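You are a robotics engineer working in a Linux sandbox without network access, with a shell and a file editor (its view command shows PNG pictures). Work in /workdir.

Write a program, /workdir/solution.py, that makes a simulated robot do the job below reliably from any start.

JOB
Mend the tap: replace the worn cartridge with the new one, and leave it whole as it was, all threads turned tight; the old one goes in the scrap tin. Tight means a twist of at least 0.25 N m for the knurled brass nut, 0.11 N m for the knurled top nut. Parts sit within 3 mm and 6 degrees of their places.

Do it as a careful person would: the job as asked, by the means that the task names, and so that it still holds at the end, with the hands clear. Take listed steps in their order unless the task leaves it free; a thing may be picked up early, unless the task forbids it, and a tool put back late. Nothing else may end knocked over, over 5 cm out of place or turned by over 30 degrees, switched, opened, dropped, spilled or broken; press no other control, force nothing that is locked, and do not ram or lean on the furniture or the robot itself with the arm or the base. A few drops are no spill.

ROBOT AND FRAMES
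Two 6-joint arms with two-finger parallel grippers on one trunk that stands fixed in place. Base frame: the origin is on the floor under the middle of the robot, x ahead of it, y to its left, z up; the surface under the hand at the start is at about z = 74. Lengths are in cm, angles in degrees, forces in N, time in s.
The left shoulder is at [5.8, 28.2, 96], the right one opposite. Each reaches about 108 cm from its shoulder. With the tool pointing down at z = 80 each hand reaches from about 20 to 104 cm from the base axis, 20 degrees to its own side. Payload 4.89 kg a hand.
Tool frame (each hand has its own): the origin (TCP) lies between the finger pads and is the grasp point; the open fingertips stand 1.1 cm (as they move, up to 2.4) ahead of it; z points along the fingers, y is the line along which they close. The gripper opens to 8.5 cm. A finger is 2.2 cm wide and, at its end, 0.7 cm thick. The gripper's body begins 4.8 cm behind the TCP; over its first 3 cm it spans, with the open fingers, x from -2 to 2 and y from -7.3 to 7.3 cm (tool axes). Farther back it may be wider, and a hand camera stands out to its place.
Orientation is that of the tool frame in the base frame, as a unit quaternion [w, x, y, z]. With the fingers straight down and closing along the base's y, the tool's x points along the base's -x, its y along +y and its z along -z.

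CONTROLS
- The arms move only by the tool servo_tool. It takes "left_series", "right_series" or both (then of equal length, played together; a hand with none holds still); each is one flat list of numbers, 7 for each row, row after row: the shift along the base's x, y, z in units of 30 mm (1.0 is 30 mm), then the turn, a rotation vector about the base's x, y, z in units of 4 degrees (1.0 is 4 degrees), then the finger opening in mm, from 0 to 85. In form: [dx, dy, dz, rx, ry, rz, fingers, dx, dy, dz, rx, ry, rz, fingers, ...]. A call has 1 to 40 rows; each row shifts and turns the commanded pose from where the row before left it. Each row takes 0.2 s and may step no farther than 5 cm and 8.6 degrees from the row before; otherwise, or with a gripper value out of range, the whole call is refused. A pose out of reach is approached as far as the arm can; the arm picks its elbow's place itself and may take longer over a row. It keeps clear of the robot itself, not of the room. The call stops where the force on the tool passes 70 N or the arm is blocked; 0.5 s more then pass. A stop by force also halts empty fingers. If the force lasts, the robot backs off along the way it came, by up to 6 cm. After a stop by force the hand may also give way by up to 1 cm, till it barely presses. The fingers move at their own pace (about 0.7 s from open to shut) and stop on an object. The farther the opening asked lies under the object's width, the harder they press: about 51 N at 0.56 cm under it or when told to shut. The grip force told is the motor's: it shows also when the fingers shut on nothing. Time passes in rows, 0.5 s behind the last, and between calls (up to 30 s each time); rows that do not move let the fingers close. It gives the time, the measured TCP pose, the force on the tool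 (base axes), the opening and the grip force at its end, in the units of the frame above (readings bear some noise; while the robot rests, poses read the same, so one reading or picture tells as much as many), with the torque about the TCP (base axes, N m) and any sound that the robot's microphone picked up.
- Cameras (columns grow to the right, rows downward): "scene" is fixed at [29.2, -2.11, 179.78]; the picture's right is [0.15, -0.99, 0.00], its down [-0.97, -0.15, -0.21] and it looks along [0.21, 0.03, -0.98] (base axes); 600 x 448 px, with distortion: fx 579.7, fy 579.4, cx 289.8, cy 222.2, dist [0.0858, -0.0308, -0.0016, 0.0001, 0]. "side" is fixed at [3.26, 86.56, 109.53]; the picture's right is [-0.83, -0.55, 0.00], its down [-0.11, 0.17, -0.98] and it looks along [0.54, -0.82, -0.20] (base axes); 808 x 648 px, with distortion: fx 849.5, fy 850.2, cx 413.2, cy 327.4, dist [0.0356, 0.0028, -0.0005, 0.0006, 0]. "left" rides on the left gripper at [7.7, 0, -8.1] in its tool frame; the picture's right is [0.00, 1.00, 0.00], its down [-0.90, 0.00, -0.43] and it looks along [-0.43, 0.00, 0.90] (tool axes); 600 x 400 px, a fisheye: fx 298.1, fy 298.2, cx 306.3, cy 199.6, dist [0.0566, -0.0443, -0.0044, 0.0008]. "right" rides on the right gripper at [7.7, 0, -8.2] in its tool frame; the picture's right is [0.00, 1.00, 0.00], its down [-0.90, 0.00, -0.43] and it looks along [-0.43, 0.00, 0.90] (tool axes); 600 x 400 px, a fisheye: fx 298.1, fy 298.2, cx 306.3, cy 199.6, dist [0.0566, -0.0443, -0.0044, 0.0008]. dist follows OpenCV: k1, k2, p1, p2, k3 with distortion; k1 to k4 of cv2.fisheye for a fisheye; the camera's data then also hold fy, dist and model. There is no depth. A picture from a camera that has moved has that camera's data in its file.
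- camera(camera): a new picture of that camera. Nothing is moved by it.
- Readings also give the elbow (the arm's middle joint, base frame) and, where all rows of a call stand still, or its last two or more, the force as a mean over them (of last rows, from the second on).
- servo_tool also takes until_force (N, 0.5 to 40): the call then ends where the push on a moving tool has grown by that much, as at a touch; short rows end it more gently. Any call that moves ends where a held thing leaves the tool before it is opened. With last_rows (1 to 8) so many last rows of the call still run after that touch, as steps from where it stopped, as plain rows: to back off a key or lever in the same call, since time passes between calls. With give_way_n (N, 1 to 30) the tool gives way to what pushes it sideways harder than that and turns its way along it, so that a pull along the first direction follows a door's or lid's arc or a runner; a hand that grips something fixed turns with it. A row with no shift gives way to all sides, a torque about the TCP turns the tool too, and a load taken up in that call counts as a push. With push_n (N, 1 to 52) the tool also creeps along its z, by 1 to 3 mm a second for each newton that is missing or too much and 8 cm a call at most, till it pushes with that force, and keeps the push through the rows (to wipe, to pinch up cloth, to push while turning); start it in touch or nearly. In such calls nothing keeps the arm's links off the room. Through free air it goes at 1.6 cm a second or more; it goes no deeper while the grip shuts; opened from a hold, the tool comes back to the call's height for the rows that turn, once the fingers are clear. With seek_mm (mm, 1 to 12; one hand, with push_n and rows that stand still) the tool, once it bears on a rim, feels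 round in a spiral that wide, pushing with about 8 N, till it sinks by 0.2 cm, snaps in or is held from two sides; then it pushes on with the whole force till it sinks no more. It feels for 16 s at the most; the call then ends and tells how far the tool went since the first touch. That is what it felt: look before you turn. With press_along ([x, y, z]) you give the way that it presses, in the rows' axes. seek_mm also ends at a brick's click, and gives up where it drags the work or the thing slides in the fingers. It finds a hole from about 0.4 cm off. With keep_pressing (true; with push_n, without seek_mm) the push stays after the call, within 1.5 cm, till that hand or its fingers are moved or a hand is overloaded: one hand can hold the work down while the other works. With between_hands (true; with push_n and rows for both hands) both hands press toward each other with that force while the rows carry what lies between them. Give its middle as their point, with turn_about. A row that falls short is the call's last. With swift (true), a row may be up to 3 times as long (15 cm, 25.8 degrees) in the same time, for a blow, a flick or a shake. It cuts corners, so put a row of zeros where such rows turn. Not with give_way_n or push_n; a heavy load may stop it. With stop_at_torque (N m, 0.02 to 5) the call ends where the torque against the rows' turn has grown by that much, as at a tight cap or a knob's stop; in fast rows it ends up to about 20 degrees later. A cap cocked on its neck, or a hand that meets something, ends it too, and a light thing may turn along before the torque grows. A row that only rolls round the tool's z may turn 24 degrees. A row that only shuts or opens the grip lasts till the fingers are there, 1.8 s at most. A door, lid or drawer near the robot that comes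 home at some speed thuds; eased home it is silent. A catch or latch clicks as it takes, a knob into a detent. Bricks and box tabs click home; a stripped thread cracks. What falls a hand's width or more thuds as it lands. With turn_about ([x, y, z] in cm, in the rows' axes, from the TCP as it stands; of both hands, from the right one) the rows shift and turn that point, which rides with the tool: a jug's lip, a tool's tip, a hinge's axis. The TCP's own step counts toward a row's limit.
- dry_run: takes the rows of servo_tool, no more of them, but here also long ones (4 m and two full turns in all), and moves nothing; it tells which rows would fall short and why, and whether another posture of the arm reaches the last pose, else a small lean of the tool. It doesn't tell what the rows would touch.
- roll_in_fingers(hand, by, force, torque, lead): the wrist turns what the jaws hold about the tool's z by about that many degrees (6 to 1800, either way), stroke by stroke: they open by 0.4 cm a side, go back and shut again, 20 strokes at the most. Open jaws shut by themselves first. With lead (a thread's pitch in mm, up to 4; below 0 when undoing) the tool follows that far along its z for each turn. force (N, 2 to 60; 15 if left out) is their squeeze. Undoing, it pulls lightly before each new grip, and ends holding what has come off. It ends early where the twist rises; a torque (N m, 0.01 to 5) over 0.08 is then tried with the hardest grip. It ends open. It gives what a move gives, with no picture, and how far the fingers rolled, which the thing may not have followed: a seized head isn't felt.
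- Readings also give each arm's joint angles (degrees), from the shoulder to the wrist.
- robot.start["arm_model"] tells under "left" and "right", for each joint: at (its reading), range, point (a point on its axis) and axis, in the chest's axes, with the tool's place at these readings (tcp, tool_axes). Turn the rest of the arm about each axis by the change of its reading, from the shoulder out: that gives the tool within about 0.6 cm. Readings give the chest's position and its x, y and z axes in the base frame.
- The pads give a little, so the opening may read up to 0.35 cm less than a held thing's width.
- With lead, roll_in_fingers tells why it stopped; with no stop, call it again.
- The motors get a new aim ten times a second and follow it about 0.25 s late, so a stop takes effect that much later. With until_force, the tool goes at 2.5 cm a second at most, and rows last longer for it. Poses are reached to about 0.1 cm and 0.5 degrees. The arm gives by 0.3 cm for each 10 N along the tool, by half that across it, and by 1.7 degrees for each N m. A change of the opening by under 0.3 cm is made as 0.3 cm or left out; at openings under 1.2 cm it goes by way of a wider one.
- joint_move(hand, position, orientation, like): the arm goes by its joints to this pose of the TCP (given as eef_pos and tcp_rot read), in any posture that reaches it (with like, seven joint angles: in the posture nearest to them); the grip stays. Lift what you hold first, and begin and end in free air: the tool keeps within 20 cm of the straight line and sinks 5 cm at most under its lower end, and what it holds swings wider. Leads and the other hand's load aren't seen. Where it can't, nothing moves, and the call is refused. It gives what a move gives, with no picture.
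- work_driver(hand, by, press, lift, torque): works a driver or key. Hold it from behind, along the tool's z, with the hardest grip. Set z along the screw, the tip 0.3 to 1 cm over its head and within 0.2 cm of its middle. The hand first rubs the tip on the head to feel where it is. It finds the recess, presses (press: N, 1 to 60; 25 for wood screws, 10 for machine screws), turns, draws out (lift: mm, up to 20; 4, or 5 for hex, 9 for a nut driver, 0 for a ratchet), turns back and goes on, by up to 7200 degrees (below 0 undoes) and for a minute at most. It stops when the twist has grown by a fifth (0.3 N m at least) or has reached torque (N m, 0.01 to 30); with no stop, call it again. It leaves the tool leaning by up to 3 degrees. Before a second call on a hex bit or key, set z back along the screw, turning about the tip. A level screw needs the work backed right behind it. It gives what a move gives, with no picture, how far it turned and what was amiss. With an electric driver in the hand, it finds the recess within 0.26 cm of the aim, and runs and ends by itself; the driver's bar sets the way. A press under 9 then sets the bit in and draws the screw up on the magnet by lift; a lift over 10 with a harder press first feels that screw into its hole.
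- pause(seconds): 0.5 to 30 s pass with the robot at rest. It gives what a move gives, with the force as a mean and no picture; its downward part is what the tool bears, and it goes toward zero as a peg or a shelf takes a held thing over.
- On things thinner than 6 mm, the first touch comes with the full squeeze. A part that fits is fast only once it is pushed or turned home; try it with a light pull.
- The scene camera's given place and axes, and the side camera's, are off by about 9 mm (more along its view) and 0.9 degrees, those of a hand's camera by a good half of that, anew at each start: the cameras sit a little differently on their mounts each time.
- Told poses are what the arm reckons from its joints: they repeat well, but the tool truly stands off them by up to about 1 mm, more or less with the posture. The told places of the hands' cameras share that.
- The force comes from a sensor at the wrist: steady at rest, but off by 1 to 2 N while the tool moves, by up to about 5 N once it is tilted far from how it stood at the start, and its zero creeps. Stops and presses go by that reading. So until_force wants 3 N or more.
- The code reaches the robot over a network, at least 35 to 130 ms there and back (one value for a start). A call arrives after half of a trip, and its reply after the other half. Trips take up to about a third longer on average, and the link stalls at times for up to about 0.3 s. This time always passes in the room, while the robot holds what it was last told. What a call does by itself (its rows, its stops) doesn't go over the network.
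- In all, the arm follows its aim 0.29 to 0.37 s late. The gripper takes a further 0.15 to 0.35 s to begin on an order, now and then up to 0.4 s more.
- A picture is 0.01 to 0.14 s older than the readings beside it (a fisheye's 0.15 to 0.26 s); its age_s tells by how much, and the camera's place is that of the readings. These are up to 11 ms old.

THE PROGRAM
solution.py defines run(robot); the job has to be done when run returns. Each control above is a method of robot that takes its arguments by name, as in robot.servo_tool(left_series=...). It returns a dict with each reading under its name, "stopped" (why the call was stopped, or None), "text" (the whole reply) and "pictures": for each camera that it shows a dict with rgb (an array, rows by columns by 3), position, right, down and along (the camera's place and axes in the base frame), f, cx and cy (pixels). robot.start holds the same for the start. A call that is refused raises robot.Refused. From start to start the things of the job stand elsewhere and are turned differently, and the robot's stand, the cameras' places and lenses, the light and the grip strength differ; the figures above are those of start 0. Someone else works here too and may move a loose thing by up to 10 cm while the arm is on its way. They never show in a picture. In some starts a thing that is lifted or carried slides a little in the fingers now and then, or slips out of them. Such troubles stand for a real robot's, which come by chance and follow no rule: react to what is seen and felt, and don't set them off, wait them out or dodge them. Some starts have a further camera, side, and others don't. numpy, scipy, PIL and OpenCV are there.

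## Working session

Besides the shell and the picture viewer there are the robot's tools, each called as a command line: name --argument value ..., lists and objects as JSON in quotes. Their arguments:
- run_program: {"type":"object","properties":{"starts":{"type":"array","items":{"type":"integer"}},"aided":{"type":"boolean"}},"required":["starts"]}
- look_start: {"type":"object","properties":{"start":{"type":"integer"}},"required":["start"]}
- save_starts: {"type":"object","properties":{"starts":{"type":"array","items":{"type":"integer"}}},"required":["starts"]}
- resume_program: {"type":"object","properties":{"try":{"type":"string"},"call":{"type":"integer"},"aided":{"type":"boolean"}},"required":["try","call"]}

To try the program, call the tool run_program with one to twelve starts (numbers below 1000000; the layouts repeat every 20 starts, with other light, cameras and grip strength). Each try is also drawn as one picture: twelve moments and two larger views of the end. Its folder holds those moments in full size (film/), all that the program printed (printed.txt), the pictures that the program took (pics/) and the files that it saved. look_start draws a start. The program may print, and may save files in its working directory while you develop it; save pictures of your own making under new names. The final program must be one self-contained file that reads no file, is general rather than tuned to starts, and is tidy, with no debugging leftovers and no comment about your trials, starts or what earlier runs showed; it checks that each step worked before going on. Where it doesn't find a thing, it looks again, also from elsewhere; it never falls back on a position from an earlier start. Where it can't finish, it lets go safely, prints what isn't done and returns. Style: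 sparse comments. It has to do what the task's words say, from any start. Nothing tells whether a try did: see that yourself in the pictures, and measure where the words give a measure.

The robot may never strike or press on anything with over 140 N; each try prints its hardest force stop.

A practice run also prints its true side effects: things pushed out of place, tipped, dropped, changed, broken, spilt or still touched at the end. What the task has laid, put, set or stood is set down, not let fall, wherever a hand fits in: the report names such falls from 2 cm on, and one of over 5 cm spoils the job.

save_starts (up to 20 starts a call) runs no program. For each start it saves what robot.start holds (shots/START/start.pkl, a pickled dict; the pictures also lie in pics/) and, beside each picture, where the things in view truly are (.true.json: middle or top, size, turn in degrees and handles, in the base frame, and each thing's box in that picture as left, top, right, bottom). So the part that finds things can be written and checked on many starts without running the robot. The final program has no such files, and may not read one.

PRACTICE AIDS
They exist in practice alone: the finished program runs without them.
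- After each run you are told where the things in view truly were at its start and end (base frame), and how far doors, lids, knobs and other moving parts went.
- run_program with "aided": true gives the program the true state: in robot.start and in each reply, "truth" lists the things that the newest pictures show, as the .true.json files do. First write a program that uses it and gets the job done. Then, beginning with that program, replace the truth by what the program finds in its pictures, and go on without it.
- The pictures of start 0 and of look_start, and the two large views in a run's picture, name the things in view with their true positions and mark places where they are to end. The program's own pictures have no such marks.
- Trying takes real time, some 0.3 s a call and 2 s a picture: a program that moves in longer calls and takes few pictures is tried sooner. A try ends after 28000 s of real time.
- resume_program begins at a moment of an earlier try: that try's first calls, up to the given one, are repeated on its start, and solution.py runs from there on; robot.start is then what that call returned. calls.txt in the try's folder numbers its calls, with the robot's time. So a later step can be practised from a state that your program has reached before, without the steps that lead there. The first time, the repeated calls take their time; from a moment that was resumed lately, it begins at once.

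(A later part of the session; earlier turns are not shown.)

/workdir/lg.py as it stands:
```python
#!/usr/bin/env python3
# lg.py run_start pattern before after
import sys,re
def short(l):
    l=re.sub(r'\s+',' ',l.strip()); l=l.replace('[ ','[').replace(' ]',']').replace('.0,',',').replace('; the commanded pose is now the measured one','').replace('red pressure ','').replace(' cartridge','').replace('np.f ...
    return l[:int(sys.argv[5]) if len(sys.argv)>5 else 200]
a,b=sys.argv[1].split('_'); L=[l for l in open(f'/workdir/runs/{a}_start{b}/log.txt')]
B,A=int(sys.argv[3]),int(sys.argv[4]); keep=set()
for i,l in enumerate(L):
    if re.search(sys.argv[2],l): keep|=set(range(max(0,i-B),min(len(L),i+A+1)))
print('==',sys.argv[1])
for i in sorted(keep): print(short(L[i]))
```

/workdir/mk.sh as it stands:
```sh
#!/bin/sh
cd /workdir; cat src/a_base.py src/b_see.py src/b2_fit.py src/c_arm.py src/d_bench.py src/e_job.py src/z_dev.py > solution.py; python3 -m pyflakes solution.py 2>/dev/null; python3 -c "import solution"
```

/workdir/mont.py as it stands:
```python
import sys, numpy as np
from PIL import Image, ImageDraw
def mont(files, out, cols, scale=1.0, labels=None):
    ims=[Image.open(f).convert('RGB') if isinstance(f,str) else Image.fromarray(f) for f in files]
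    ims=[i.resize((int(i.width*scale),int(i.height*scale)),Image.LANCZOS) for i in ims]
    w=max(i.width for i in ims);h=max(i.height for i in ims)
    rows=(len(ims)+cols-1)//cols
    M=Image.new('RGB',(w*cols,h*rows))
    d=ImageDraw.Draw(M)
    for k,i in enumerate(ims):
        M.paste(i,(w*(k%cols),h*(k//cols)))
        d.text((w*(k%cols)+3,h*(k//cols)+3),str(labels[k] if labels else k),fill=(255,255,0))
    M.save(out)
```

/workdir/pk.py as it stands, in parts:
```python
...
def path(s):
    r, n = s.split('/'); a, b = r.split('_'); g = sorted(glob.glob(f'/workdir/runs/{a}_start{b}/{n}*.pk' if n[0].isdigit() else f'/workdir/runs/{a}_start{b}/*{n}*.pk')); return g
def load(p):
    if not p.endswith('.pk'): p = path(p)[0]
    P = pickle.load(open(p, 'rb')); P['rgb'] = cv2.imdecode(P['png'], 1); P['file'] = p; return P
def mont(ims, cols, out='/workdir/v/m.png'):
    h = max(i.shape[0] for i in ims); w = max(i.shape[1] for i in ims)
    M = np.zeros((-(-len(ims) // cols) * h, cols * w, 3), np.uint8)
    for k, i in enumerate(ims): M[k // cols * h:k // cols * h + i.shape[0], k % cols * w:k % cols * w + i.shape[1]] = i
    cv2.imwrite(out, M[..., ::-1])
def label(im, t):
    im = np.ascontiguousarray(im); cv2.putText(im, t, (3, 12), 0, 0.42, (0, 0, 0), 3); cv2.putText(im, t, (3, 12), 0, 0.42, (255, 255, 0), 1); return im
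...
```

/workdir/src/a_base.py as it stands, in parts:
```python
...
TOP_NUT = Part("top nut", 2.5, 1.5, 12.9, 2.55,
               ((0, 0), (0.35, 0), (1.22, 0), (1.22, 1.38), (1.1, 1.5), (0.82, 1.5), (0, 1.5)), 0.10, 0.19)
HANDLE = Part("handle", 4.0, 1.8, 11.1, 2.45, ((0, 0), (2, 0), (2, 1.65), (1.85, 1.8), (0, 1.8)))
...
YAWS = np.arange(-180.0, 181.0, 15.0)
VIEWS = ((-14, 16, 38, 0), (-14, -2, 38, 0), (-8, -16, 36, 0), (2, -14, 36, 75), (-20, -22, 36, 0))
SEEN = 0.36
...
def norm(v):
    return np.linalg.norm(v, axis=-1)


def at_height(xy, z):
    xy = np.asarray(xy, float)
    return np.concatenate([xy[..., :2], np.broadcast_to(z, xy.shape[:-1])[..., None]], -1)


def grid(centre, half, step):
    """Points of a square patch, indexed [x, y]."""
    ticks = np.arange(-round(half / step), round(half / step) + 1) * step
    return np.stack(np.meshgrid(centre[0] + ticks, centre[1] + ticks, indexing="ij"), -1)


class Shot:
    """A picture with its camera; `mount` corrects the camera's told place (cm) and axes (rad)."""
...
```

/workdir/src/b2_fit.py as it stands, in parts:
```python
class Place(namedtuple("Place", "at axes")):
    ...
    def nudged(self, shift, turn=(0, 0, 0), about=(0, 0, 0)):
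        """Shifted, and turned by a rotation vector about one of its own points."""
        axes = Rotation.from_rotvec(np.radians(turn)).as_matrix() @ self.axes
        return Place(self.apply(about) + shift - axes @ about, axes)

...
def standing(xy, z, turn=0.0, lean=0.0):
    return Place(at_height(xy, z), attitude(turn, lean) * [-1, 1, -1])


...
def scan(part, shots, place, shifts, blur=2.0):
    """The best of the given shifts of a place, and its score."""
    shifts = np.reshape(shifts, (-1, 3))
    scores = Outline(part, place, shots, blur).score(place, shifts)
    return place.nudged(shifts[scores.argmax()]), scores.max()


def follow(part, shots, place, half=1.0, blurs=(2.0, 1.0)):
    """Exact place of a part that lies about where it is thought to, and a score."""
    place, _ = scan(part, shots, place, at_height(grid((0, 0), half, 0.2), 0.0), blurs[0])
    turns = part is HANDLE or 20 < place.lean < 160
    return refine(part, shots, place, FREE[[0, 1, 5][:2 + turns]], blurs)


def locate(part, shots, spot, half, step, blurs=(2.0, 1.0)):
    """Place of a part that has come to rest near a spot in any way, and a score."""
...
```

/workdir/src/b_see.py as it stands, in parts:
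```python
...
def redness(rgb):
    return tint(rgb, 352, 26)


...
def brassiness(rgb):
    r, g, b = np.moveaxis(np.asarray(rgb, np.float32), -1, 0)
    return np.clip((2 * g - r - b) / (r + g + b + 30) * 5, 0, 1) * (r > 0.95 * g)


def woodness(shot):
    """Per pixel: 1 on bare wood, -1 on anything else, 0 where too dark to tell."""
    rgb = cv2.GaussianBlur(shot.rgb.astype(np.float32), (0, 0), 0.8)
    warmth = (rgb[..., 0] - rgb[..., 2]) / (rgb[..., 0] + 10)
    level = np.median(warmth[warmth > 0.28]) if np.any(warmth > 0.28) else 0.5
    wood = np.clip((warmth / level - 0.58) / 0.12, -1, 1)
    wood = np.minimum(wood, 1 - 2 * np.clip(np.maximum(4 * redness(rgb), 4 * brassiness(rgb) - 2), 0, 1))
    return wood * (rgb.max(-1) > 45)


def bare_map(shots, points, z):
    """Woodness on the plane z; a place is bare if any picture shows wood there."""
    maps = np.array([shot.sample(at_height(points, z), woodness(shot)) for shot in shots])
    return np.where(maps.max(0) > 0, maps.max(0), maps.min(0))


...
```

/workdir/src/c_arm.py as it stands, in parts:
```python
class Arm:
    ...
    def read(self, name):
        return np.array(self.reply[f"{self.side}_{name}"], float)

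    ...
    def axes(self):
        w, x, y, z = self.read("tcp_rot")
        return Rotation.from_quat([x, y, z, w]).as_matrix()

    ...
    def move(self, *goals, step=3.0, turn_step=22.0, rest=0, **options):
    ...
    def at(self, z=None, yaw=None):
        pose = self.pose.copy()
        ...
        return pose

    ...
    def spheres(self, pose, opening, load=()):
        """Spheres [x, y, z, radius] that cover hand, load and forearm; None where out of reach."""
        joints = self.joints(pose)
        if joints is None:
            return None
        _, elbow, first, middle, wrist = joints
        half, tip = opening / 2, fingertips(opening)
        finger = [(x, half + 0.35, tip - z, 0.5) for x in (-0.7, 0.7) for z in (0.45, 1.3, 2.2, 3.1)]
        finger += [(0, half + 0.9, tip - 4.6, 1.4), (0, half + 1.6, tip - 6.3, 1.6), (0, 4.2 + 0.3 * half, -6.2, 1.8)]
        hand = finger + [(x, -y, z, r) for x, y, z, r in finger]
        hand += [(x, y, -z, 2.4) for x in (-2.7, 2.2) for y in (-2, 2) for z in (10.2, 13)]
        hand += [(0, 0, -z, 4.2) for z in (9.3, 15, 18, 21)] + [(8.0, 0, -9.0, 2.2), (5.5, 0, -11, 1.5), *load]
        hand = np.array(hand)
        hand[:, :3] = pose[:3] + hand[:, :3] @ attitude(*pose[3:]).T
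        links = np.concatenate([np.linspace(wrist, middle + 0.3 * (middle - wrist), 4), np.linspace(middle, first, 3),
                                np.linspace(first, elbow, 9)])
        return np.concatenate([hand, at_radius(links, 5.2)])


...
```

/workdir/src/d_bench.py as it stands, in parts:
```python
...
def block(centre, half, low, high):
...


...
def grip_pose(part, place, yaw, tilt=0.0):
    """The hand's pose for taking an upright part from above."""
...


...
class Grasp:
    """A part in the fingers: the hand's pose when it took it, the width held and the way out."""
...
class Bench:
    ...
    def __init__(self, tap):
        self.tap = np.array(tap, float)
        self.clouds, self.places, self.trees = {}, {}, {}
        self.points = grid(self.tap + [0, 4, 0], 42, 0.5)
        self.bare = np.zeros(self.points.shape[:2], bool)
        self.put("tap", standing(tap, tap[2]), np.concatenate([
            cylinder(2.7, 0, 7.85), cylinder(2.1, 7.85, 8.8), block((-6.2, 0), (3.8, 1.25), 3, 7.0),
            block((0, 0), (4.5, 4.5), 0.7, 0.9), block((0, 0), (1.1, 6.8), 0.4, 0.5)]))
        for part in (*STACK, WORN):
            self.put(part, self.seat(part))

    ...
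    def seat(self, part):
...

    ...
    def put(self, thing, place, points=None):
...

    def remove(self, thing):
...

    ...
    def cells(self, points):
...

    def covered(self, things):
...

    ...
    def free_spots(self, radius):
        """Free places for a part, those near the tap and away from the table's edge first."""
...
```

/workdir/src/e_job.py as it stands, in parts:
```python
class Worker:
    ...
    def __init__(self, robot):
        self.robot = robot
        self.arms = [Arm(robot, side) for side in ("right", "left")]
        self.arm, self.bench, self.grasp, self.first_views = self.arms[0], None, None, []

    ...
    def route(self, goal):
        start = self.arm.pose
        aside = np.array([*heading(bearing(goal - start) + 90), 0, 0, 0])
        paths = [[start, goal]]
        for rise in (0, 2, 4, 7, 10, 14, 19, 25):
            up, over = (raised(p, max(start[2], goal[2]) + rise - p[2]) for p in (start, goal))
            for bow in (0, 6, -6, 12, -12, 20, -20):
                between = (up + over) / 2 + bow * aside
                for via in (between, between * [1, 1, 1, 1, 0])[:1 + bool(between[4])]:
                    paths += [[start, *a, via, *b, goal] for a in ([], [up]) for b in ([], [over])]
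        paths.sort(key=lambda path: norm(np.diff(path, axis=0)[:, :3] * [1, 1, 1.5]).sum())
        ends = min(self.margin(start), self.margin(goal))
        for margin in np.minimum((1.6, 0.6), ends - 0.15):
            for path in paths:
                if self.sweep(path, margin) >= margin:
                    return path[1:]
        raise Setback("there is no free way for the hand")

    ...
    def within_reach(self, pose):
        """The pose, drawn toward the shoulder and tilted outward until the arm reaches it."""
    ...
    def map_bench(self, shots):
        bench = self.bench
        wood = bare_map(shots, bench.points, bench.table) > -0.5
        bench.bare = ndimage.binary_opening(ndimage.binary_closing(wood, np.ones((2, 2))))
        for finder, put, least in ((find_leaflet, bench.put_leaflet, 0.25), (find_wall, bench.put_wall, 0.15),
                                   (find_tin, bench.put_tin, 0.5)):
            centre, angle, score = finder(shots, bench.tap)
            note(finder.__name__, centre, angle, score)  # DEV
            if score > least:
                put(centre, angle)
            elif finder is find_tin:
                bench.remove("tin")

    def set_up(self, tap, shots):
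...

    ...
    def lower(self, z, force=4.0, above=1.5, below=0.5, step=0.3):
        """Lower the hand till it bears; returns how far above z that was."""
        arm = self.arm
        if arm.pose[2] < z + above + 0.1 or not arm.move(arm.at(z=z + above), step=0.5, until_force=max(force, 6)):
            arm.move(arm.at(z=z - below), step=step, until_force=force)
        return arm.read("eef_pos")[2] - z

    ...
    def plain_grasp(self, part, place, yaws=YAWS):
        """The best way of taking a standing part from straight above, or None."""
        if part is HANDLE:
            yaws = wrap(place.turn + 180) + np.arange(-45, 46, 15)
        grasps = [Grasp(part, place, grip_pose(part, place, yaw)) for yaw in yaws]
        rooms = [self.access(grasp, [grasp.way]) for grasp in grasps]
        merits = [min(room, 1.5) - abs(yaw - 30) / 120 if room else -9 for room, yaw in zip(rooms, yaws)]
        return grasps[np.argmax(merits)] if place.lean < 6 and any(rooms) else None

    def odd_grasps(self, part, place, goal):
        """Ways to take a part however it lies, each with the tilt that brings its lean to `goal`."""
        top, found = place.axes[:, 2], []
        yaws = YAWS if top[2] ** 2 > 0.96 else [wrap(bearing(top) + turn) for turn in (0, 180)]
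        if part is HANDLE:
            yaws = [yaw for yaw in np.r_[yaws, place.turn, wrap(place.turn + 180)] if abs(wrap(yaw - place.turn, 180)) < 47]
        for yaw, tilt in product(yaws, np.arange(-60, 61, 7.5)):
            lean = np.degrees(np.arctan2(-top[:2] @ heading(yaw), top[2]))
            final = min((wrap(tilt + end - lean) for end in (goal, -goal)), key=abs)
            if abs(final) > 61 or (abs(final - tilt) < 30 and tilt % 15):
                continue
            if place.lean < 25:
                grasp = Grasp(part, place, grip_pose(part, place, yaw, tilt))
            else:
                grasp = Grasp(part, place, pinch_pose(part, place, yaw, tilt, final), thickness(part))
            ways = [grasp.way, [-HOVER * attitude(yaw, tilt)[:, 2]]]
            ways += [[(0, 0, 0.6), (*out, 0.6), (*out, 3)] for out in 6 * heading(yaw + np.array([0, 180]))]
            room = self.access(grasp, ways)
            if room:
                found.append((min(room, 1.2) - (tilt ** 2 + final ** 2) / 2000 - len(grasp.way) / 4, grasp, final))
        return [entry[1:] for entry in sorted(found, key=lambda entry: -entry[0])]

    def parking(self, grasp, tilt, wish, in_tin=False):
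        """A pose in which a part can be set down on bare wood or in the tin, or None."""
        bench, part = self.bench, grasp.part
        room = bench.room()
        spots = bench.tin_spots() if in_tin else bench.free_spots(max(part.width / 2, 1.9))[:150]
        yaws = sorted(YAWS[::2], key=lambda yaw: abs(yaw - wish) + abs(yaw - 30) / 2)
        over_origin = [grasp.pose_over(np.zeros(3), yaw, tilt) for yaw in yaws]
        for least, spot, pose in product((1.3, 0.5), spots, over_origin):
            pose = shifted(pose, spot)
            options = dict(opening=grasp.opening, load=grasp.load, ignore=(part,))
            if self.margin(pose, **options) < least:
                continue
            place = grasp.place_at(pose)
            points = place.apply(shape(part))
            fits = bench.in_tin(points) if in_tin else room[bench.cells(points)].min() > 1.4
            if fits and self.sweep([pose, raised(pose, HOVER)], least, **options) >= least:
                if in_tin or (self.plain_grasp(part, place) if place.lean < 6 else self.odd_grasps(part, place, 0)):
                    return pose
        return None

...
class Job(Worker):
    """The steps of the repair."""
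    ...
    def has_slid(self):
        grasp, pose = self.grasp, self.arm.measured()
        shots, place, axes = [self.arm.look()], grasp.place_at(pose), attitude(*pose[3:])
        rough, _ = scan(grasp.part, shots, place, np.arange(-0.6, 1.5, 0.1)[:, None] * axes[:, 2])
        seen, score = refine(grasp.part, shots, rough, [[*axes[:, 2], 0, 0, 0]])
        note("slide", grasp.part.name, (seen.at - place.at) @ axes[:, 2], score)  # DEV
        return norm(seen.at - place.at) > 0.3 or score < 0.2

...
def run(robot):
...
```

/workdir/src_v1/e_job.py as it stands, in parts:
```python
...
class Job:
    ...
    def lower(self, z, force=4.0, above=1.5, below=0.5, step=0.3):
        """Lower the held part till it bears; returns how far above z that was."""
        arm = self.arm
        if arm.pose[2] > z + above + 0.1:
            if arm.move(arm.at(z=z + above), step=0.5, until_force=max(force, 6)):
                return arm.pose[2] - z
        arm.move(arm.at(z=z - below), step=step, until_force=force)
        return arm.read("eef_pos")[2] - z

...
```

View /workdir/v/m.png

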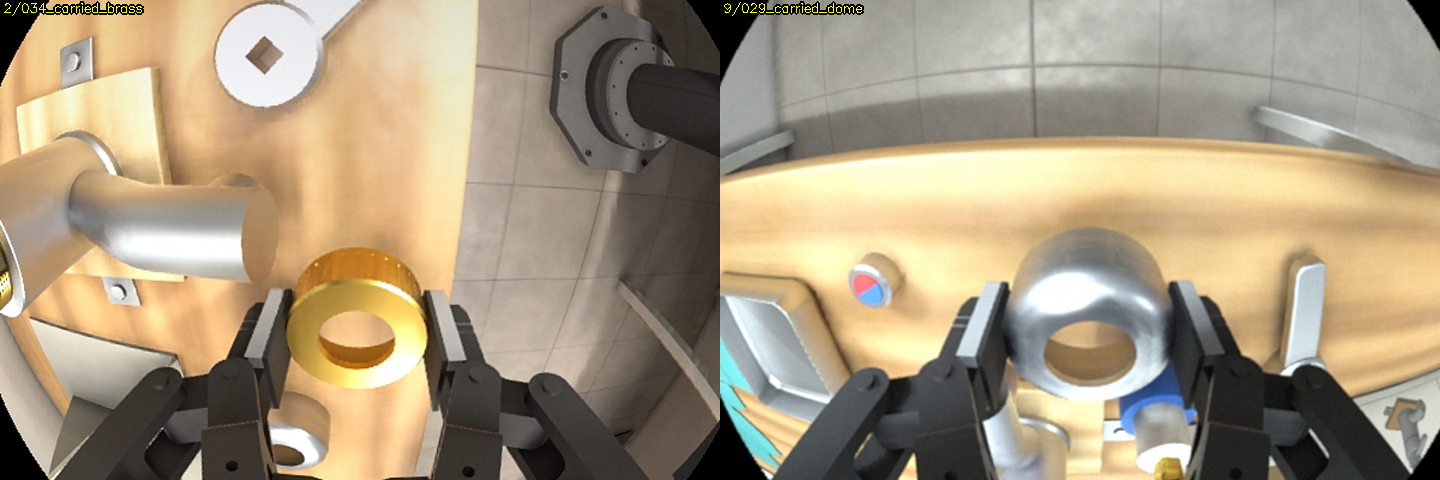

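```bash
cd /workdir && cat tl.py | head -30; ls shots | head -30 | tr '\n' ' '; python3 lg.py 017_12 'find_|SETBACK' 0 0 120 | head -16; cat > hn.py <<'E'
# offline harness
import pk, tl, numpy as np, cv2, pickle, glob, time
src=''.join(open(f'/workdir/src/{n}.py').read() for n in ('a_base','b_see','b2_fit','c_arm','d_bench','e_job'))
G={'__name__':'sol'}; exec(compile(src,'sol','exec'),G); G['note']=lambda *a: print('  note',*a) if G.get('VERB') else None
globals().update({k:v for k,v in G.items() if not k.startswith('__')})
np.set_printoptions(precision=2, suppress=True, linewidth=200)
class R: pass
def job_from(run, start_pkl=None):
    n=int(run.split('_')[1])%20
    r=R(); r.start=pickle.load(open(glob.glob(f'/workdir/shots/{n}/start.pkl')[0],'rb'))
    job=Job(r); fs=pk.path(run+'/overview'); last=pk.load(fs[5]); mount=last['mount']
    if last['side']=='left': job.arms.reverse()
    job.arm=job.arms[0]; job.arm.mount=mount
    shots=[Shot(pk.load(f),mount) for f in fs[:5]]
    t=[t for t in pk.load(fs[0])['truth']+pk.load(fs[1])['truth'] if t['name']=='chrome dome'][0]; tap=np.array([*t['centre'][:2],74.0])
    job.view_poses=[job.within_reach([*(tap+o),yaw,5]) for *o,yaw in VIEWS]
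    job.first_views=shots; job.set_up(tap,shots)
    return job,[Shot(pk.load(f),mount) for f in fs]
def draw(job,sc=4,extra=()):
    b=job.bench; im=np.where(b.bare[...,None],np.uint8([200,170,120]),np.uint8([40,40,40])); im[b.covered(b.clouds)]=(60,90,220)
    for pts,col in extra:
        if len(pts): im[b.cells(pts)]=col
    return cv2.resize(im[::-1,::-1].copy(),None,fx=sc,fy=sc,interpolation=cv2.INTER_NEAREST)
E
cat > t_x.py <<'E'
from hn import *
job,sh=job_from('017_12'); print(job.arm.side); b=job.bench
job.map_bench(sh[8:11]); b.put(TOP_NUT,standing((75.4,-12.6),74))
g=Grasp(HANDLE,b.seat(HANDLE),grip_pose(HANDLE,b.seat(HANDLE),15)); b.remove(HANDLE); job.grasp=g
sp=b.free_spots(2.0); print(len(sp))
t=time.time(); print(job.parking(g,0,15),time.time()-t)
pk.mont([draw(job,extra=[(sp,(0,200,0)),(sp[:150],(255,0,0))]),sh[8].rgb,sh[9].rgb],3)
E
python3 t_x.py
```

```text
import sys,pickle,json,glob,os,importlib.util
import numpy as np
from mont import *
def build(parts):
    src=''.join(open(f'/workdir/src/{p}.py').read() for p in parts); g={}
    exec(compile(src,'joined','exec'),g); return g
SURV=sorted(glob.glob('/workdir/runs/01[12]_start*'),key=lambda s:int(s.split('start')[1]))
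def load(run,tag): return pickle.load(open(f'{run}/{tag}.pkl','rb'))
def truth(run):
    T={}
    for f in sorted(glob.glob(run+'/*.pkl')):
        for t in pickle.load(open(f,'rb')).get('truth') or []:
            if 'centre' in t: T.setdefault(t['name'],t)
    return T
def u8(a): return np.clip(a,0,255).astype(np.uint8)
_c={}
def calib(G,run):
    f=run+'/mount.npy'
    if not os.path.exists(f):
        c=np.array(truth(run)['chrome dome']['centre'][:2])
        m,b=G['calibrate']([G['Shot'](load(run,t)) for t in ['v0','v1','v2','v3','k0','k1','k2','k3','k4','k5']],c,88.4); np.save(f,np.r_[m,b])
    v=np.load(f); return v[:6],v[6:]
0 1 10 11 12 13 14 15 16 17 18 19 2 3 4 5 6 7 8 9 == 017_12
[8.0] pic 000_find_tap [46. -16.05 116.02 0.25 20.04] new(78.7, 29.1, 78.6, -145, 0) handle(79.8, 3, 86, -90, 0) dome(83
[8.0] pic 001_find_tap [45.97 16.03 116.04 -0.02 20.28]
[26.2] find_leaflet [92.92 33.24] 0.00 0.42
[26.2] find_wall [112.17 15.74] 0.00 0.30
[26.2] find_tin [70.67 3.99] 0.00 0.89
[46.5] find_leaflet [92.98 33.96] 0.00 0.47
[46.5] find_wall [111.98 16.46] 0.00 0.33
[46.5] find_tin [71.48 4.96] 0.00 0.94
[56.2] find_leaflet [92.97 33.96] 0.00 0.47
[56.2] find_wall [111.97 16.46] 0.00 0.32
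[56.2] find_tin [71.47 4.96] 0.00 0.93
[65.8] find_leaflet [92.97 33.96] 0.00 0.45
[65.8] find_wall [111.97 16.46] 0.00 0.33
[65.8] find_tin [71.47 4.96] 0.00 0.87
[168.7] find_leaflet [92.97 33.96] 0.00 0.46
left
557
None 0.326901912689209
```

View /workdir/v/m.png

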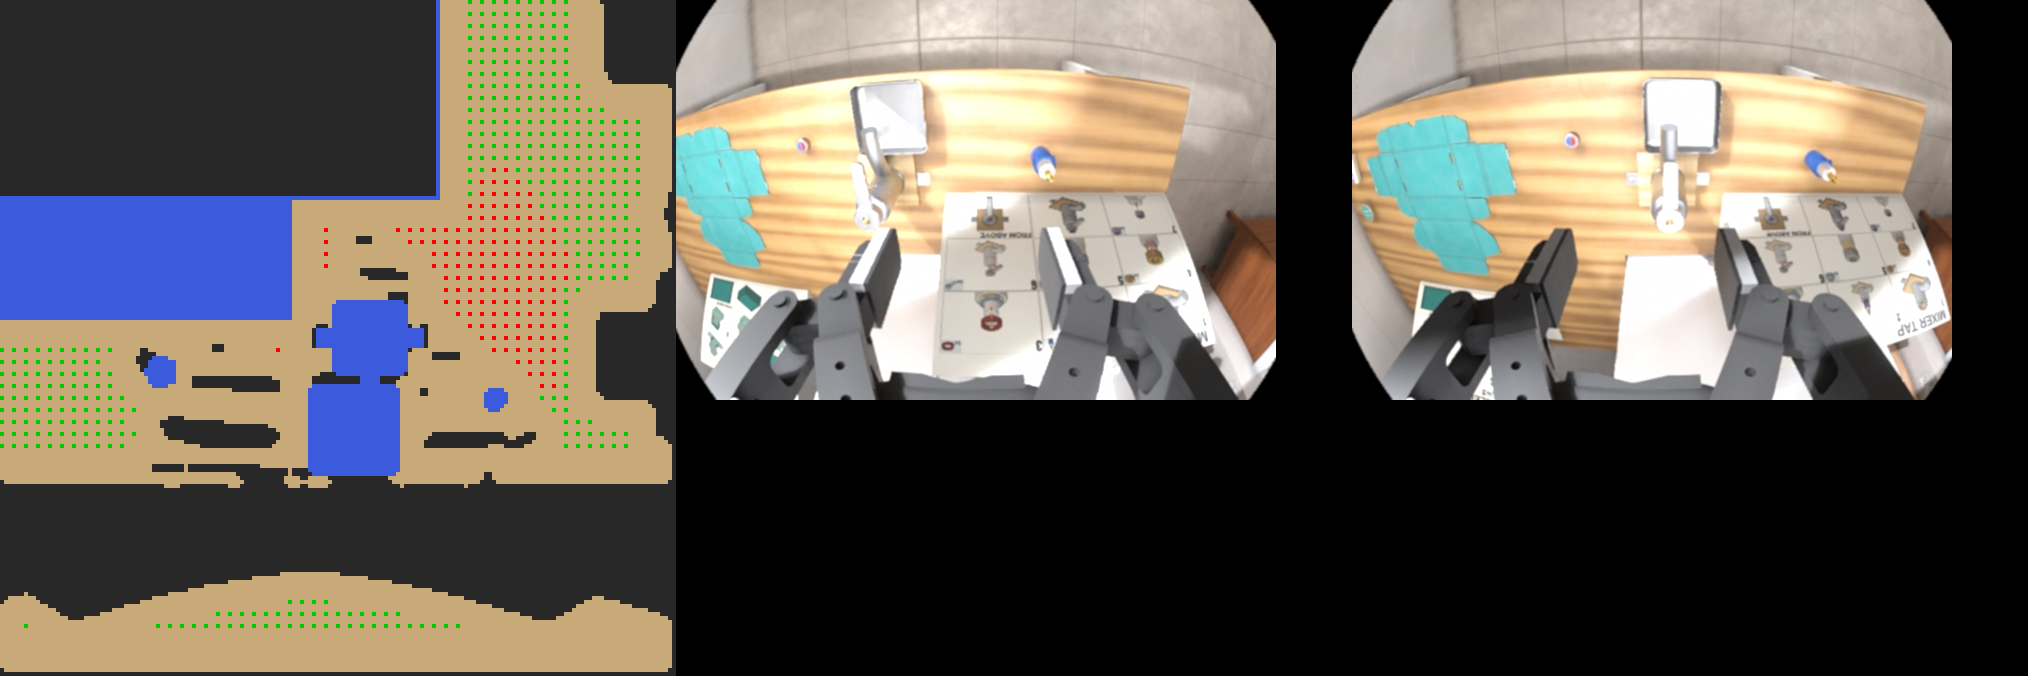

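```bash
cd /workdir && python3 - <<'E'
def sub(p,a,b):
    s=open(p).read(); assert s.count(a)>=1,(p,a); open(p,'w').write(s.replace(a,b))
sub('src/b_see.py',"""    wood = np.clip((warmth / level - 0.58) / 0.12, -1, 1)
    wood = np.minimum(wood, 1 - 2 * np.clip(np.maximum(4 * redness(rgb), 4 * brassiness(rgb) - 2), 0, 1))
""","""    wood = np.clip((warmth / level - 0.58) / 0.12, -1, 1)
    wood = np.minimum(wood, 1 - 2 * np.clip(np.maximum(4 * redness(rgb), 4 * brassiness(rgb) - 2), 0, 1))
    wood[(rgb[..., 0] > 246) & (warmth > 0.12) & (rgb[..., 1] > 215)] = 1
""")
sub('src/e_job.py',"wood = bare_map(shots, bench.points, bench.table) > -0.5","wood = bare_map(shots, bench.points, bench.table) > 0")
sub('src/e_job.py',"bench.free_spots(max(part.width / 2, 1.9))[:150]","bench.free_spots(max(part.width / 2, 1.9))")
sub('src/d_bench.py',"block((-6.2, 0), (3.8, 1.25), 3, 7.0)","block((-7.1, 0), (4.6, 1.3), 3, 7.2)")
sub('src/e_job.py',"np.arange(-45, 46, 15)","HANDLE_GRIPS")
sub('src/e_job.py',"180)) < 47]","180)) < 31]")
sub('src/a_base.py',"VIEWS = (","HANDLE_GRIPS = np.array([0, -15, 15, -28, 28])\nVIEWS = (")
sub('src/c_arm.py',"""        hand = finger +""","""        finger += [(x, y, z, 0.9) for x in (-1.2, 1.2) for y, z in ((half + 0.7, tip - 6), (half / 2 + 1, -6))]
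        hand = finger +""")
sub('src/b2_fit.py',"""    place, _ = scan(part, shots, place, at_height(grid((0, 0), half, 0.2), 0.0), blurs[0])
    turns = part is HANDLE or 20 < place.lean < 160
""","""    turns = part is HANDLE or 20 < place.lean < 160
    rough = [scan(part, shots, place.nudged(0, (0, 0, turn)), at_height(grid((0, 0), half, 0.2), 0.0), blurs[0])
             for turn in (range(-24, 25, 4) if turns else [0])]
    place, _ = max(rough, key=lambda r: r[1])
""")
sub('src/e_job.py',"""        if arm.pose[2] < z + above + 0.1 or not arm.move(arm.at(z=z + above), step=0.5, until_force=max(force, 6)):
            arm.move(arm.at(z=z - below), step=step, until_force=force)
        return""","""        if arm.pose[2] > z + above + 0.1:
            arm.move(arm.at(z=z + above), step=0.5, until_force=max(force, 6))
        if arm.move(arm.at(z=z - below), step=step, until_force=force) and arm.pose[2] > z + 0.3:
            arm.move(arm.at(z=z - below), step=step / 2, until_force=force)
        return""")
E
grep -h "\] slide" runs/01[67]_start*/log.txt | awk '{print $(NF-3)" "$(NF-2), $(NF-1), $NF}' | sed 's/slide //' | sort | awk '{k=$1; a[k]=a[k]" "$(NF-1)"/"$NF} END{for(k in a) print k,a[k]}'
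cat > t_x.py <<'E'
from hn import *
G['VERB']=0
ims=[]
for r in ('017_12','017_0','017_2','017_5','017_9','017_13','016_4','016_8'):
    job,sh=job_from(r); b=job.bench
    k=5+3*((len(sh)-5)//6); job.map_bench(sh[k:k+3]); print(r,[round(f(sh[k:k+3],b.tap)[2],2) for f in (find_leaflet,find_wall,find_tin)])
    sp=b.free_spots(2.0); ims.append(pk.label(draw(job,3,extra=[(sp,(0,200,0)),(sp[:30],(255,0,0))]),r))
pk.mont(ims,4)
E
python3 t_x.py
```

```text
new  -0.01/0.33 -0.02/0.34 -0.03/0.31 -0.03/0.31 -0.04/0.32 -0.05/0.30 -0.06/0.30 -0.06/0.35 -0.08/0.30 -0.11/0.34 -0.14/0.31 -0.14/0.35 -0.15/0.36 -0.18/0.28 -0.18/0.28 -0.21/0.31 -0.22/0.32 -0.32/0.33 0.13/0.32 0.13/0.35
pressure  -0.02/0.49 -0.03/0.48 -0.08/0.39 -0.11/0.56 0.03/0.50
top  -0.00/0.58 -0.02/0.51
dome  -0.03/0.48 -0.09/0.47 0.16/0.33
handle  0.00/0.40 0.04/0.19 0.10/0.39 0.27/0.23
brass  -0.02/0.44 0.07/0.48 0.15/0.51
017_12 [0.46, 0.32, 0.93]
017_0 [0.6, 0.43, 0.95]
017_2 [0.59, 0.44, 0.93]
017_5 [0.58, 0.42, 0.94]
017_9 [0.59, 0.41, 0.94]
017_13 [0.59, 0.41, 0.95]
016_4 [0.62, 0.47, 0.88]
016_8 [0.55, 0.39, 0.94]
```

View /workdir/v/m.png

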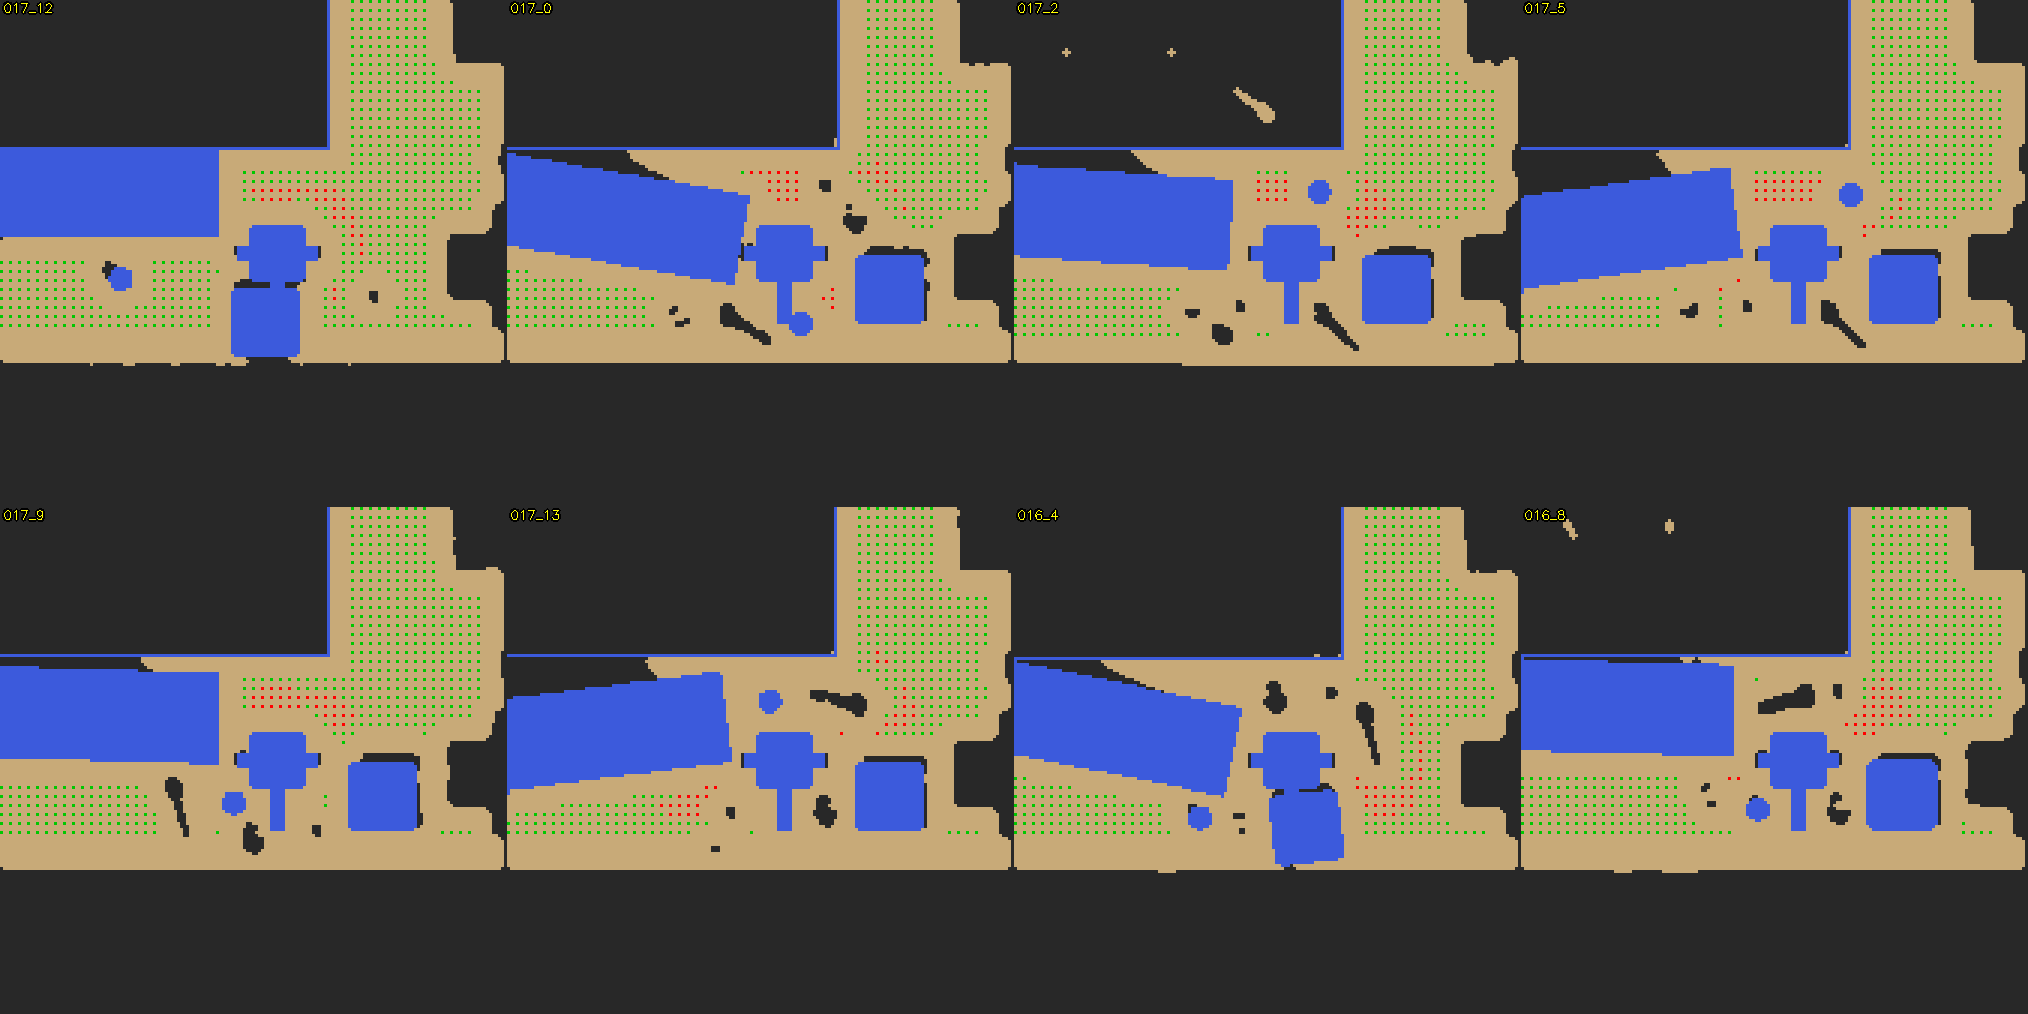

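```bash
cd /workdir && cat > sb.py <<'E'
def sub(p,a,b):
    p='/workdir/src/'+p+'.py'; s=open(p).read(); assert s.count(a)>=1,(p,a); open(p,'w').write(s.replace(a,b))
def between(p,a,b,new):
    p='/workdir/src/'+p+'.py'; s=open(p).read(); i=s.index(a); j=s.index(b,i+1); open(p,'w').write(s[:i]+new+s[j:])
E
python3 - <<'E'
from sb import *
sub('e_job',"""            for bow in (0, 6, -6, 12, -12, 20, -20):
                between = (up + over) / 2 + bow * aside
                for via in (between, between * [1, 1, 1, 1, 0])[:1 + bool(between[4])]:
                    paths += [[start, *a, via, *b, goal] for a in ([], [up]) for b in ([], [over])]
""","""            vias = [(up + over) / 2 + bow * aside for bow in (0, 6, -6, 12, -12, 20, -20)]
            vias += [via * [1, 1, 1, 1, 0] for via in vias if via[4]] + self.view_poses[:3]
            paths += [[start, *a, via, *b, goal] for via in vias for a in ([], [up]) for b in ([], [over])]
""")
sub('e_job',"self.arm, self.bench, self.grasp, self.first_views = self.arms[0], None, None, []","self.arm, self.bench, self.grasp = self.arms[0], None, None\n        self.view_poses, self.first_views = [], []")
sub('e_job',"return norm(seen.at - place.at) > 0.3 or score < 0.2","return (seen.at - place.at) @ axes[:, 2] > 0.35 or score < 0.2")
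E
./mk.sh
```

```text
(no output)
```

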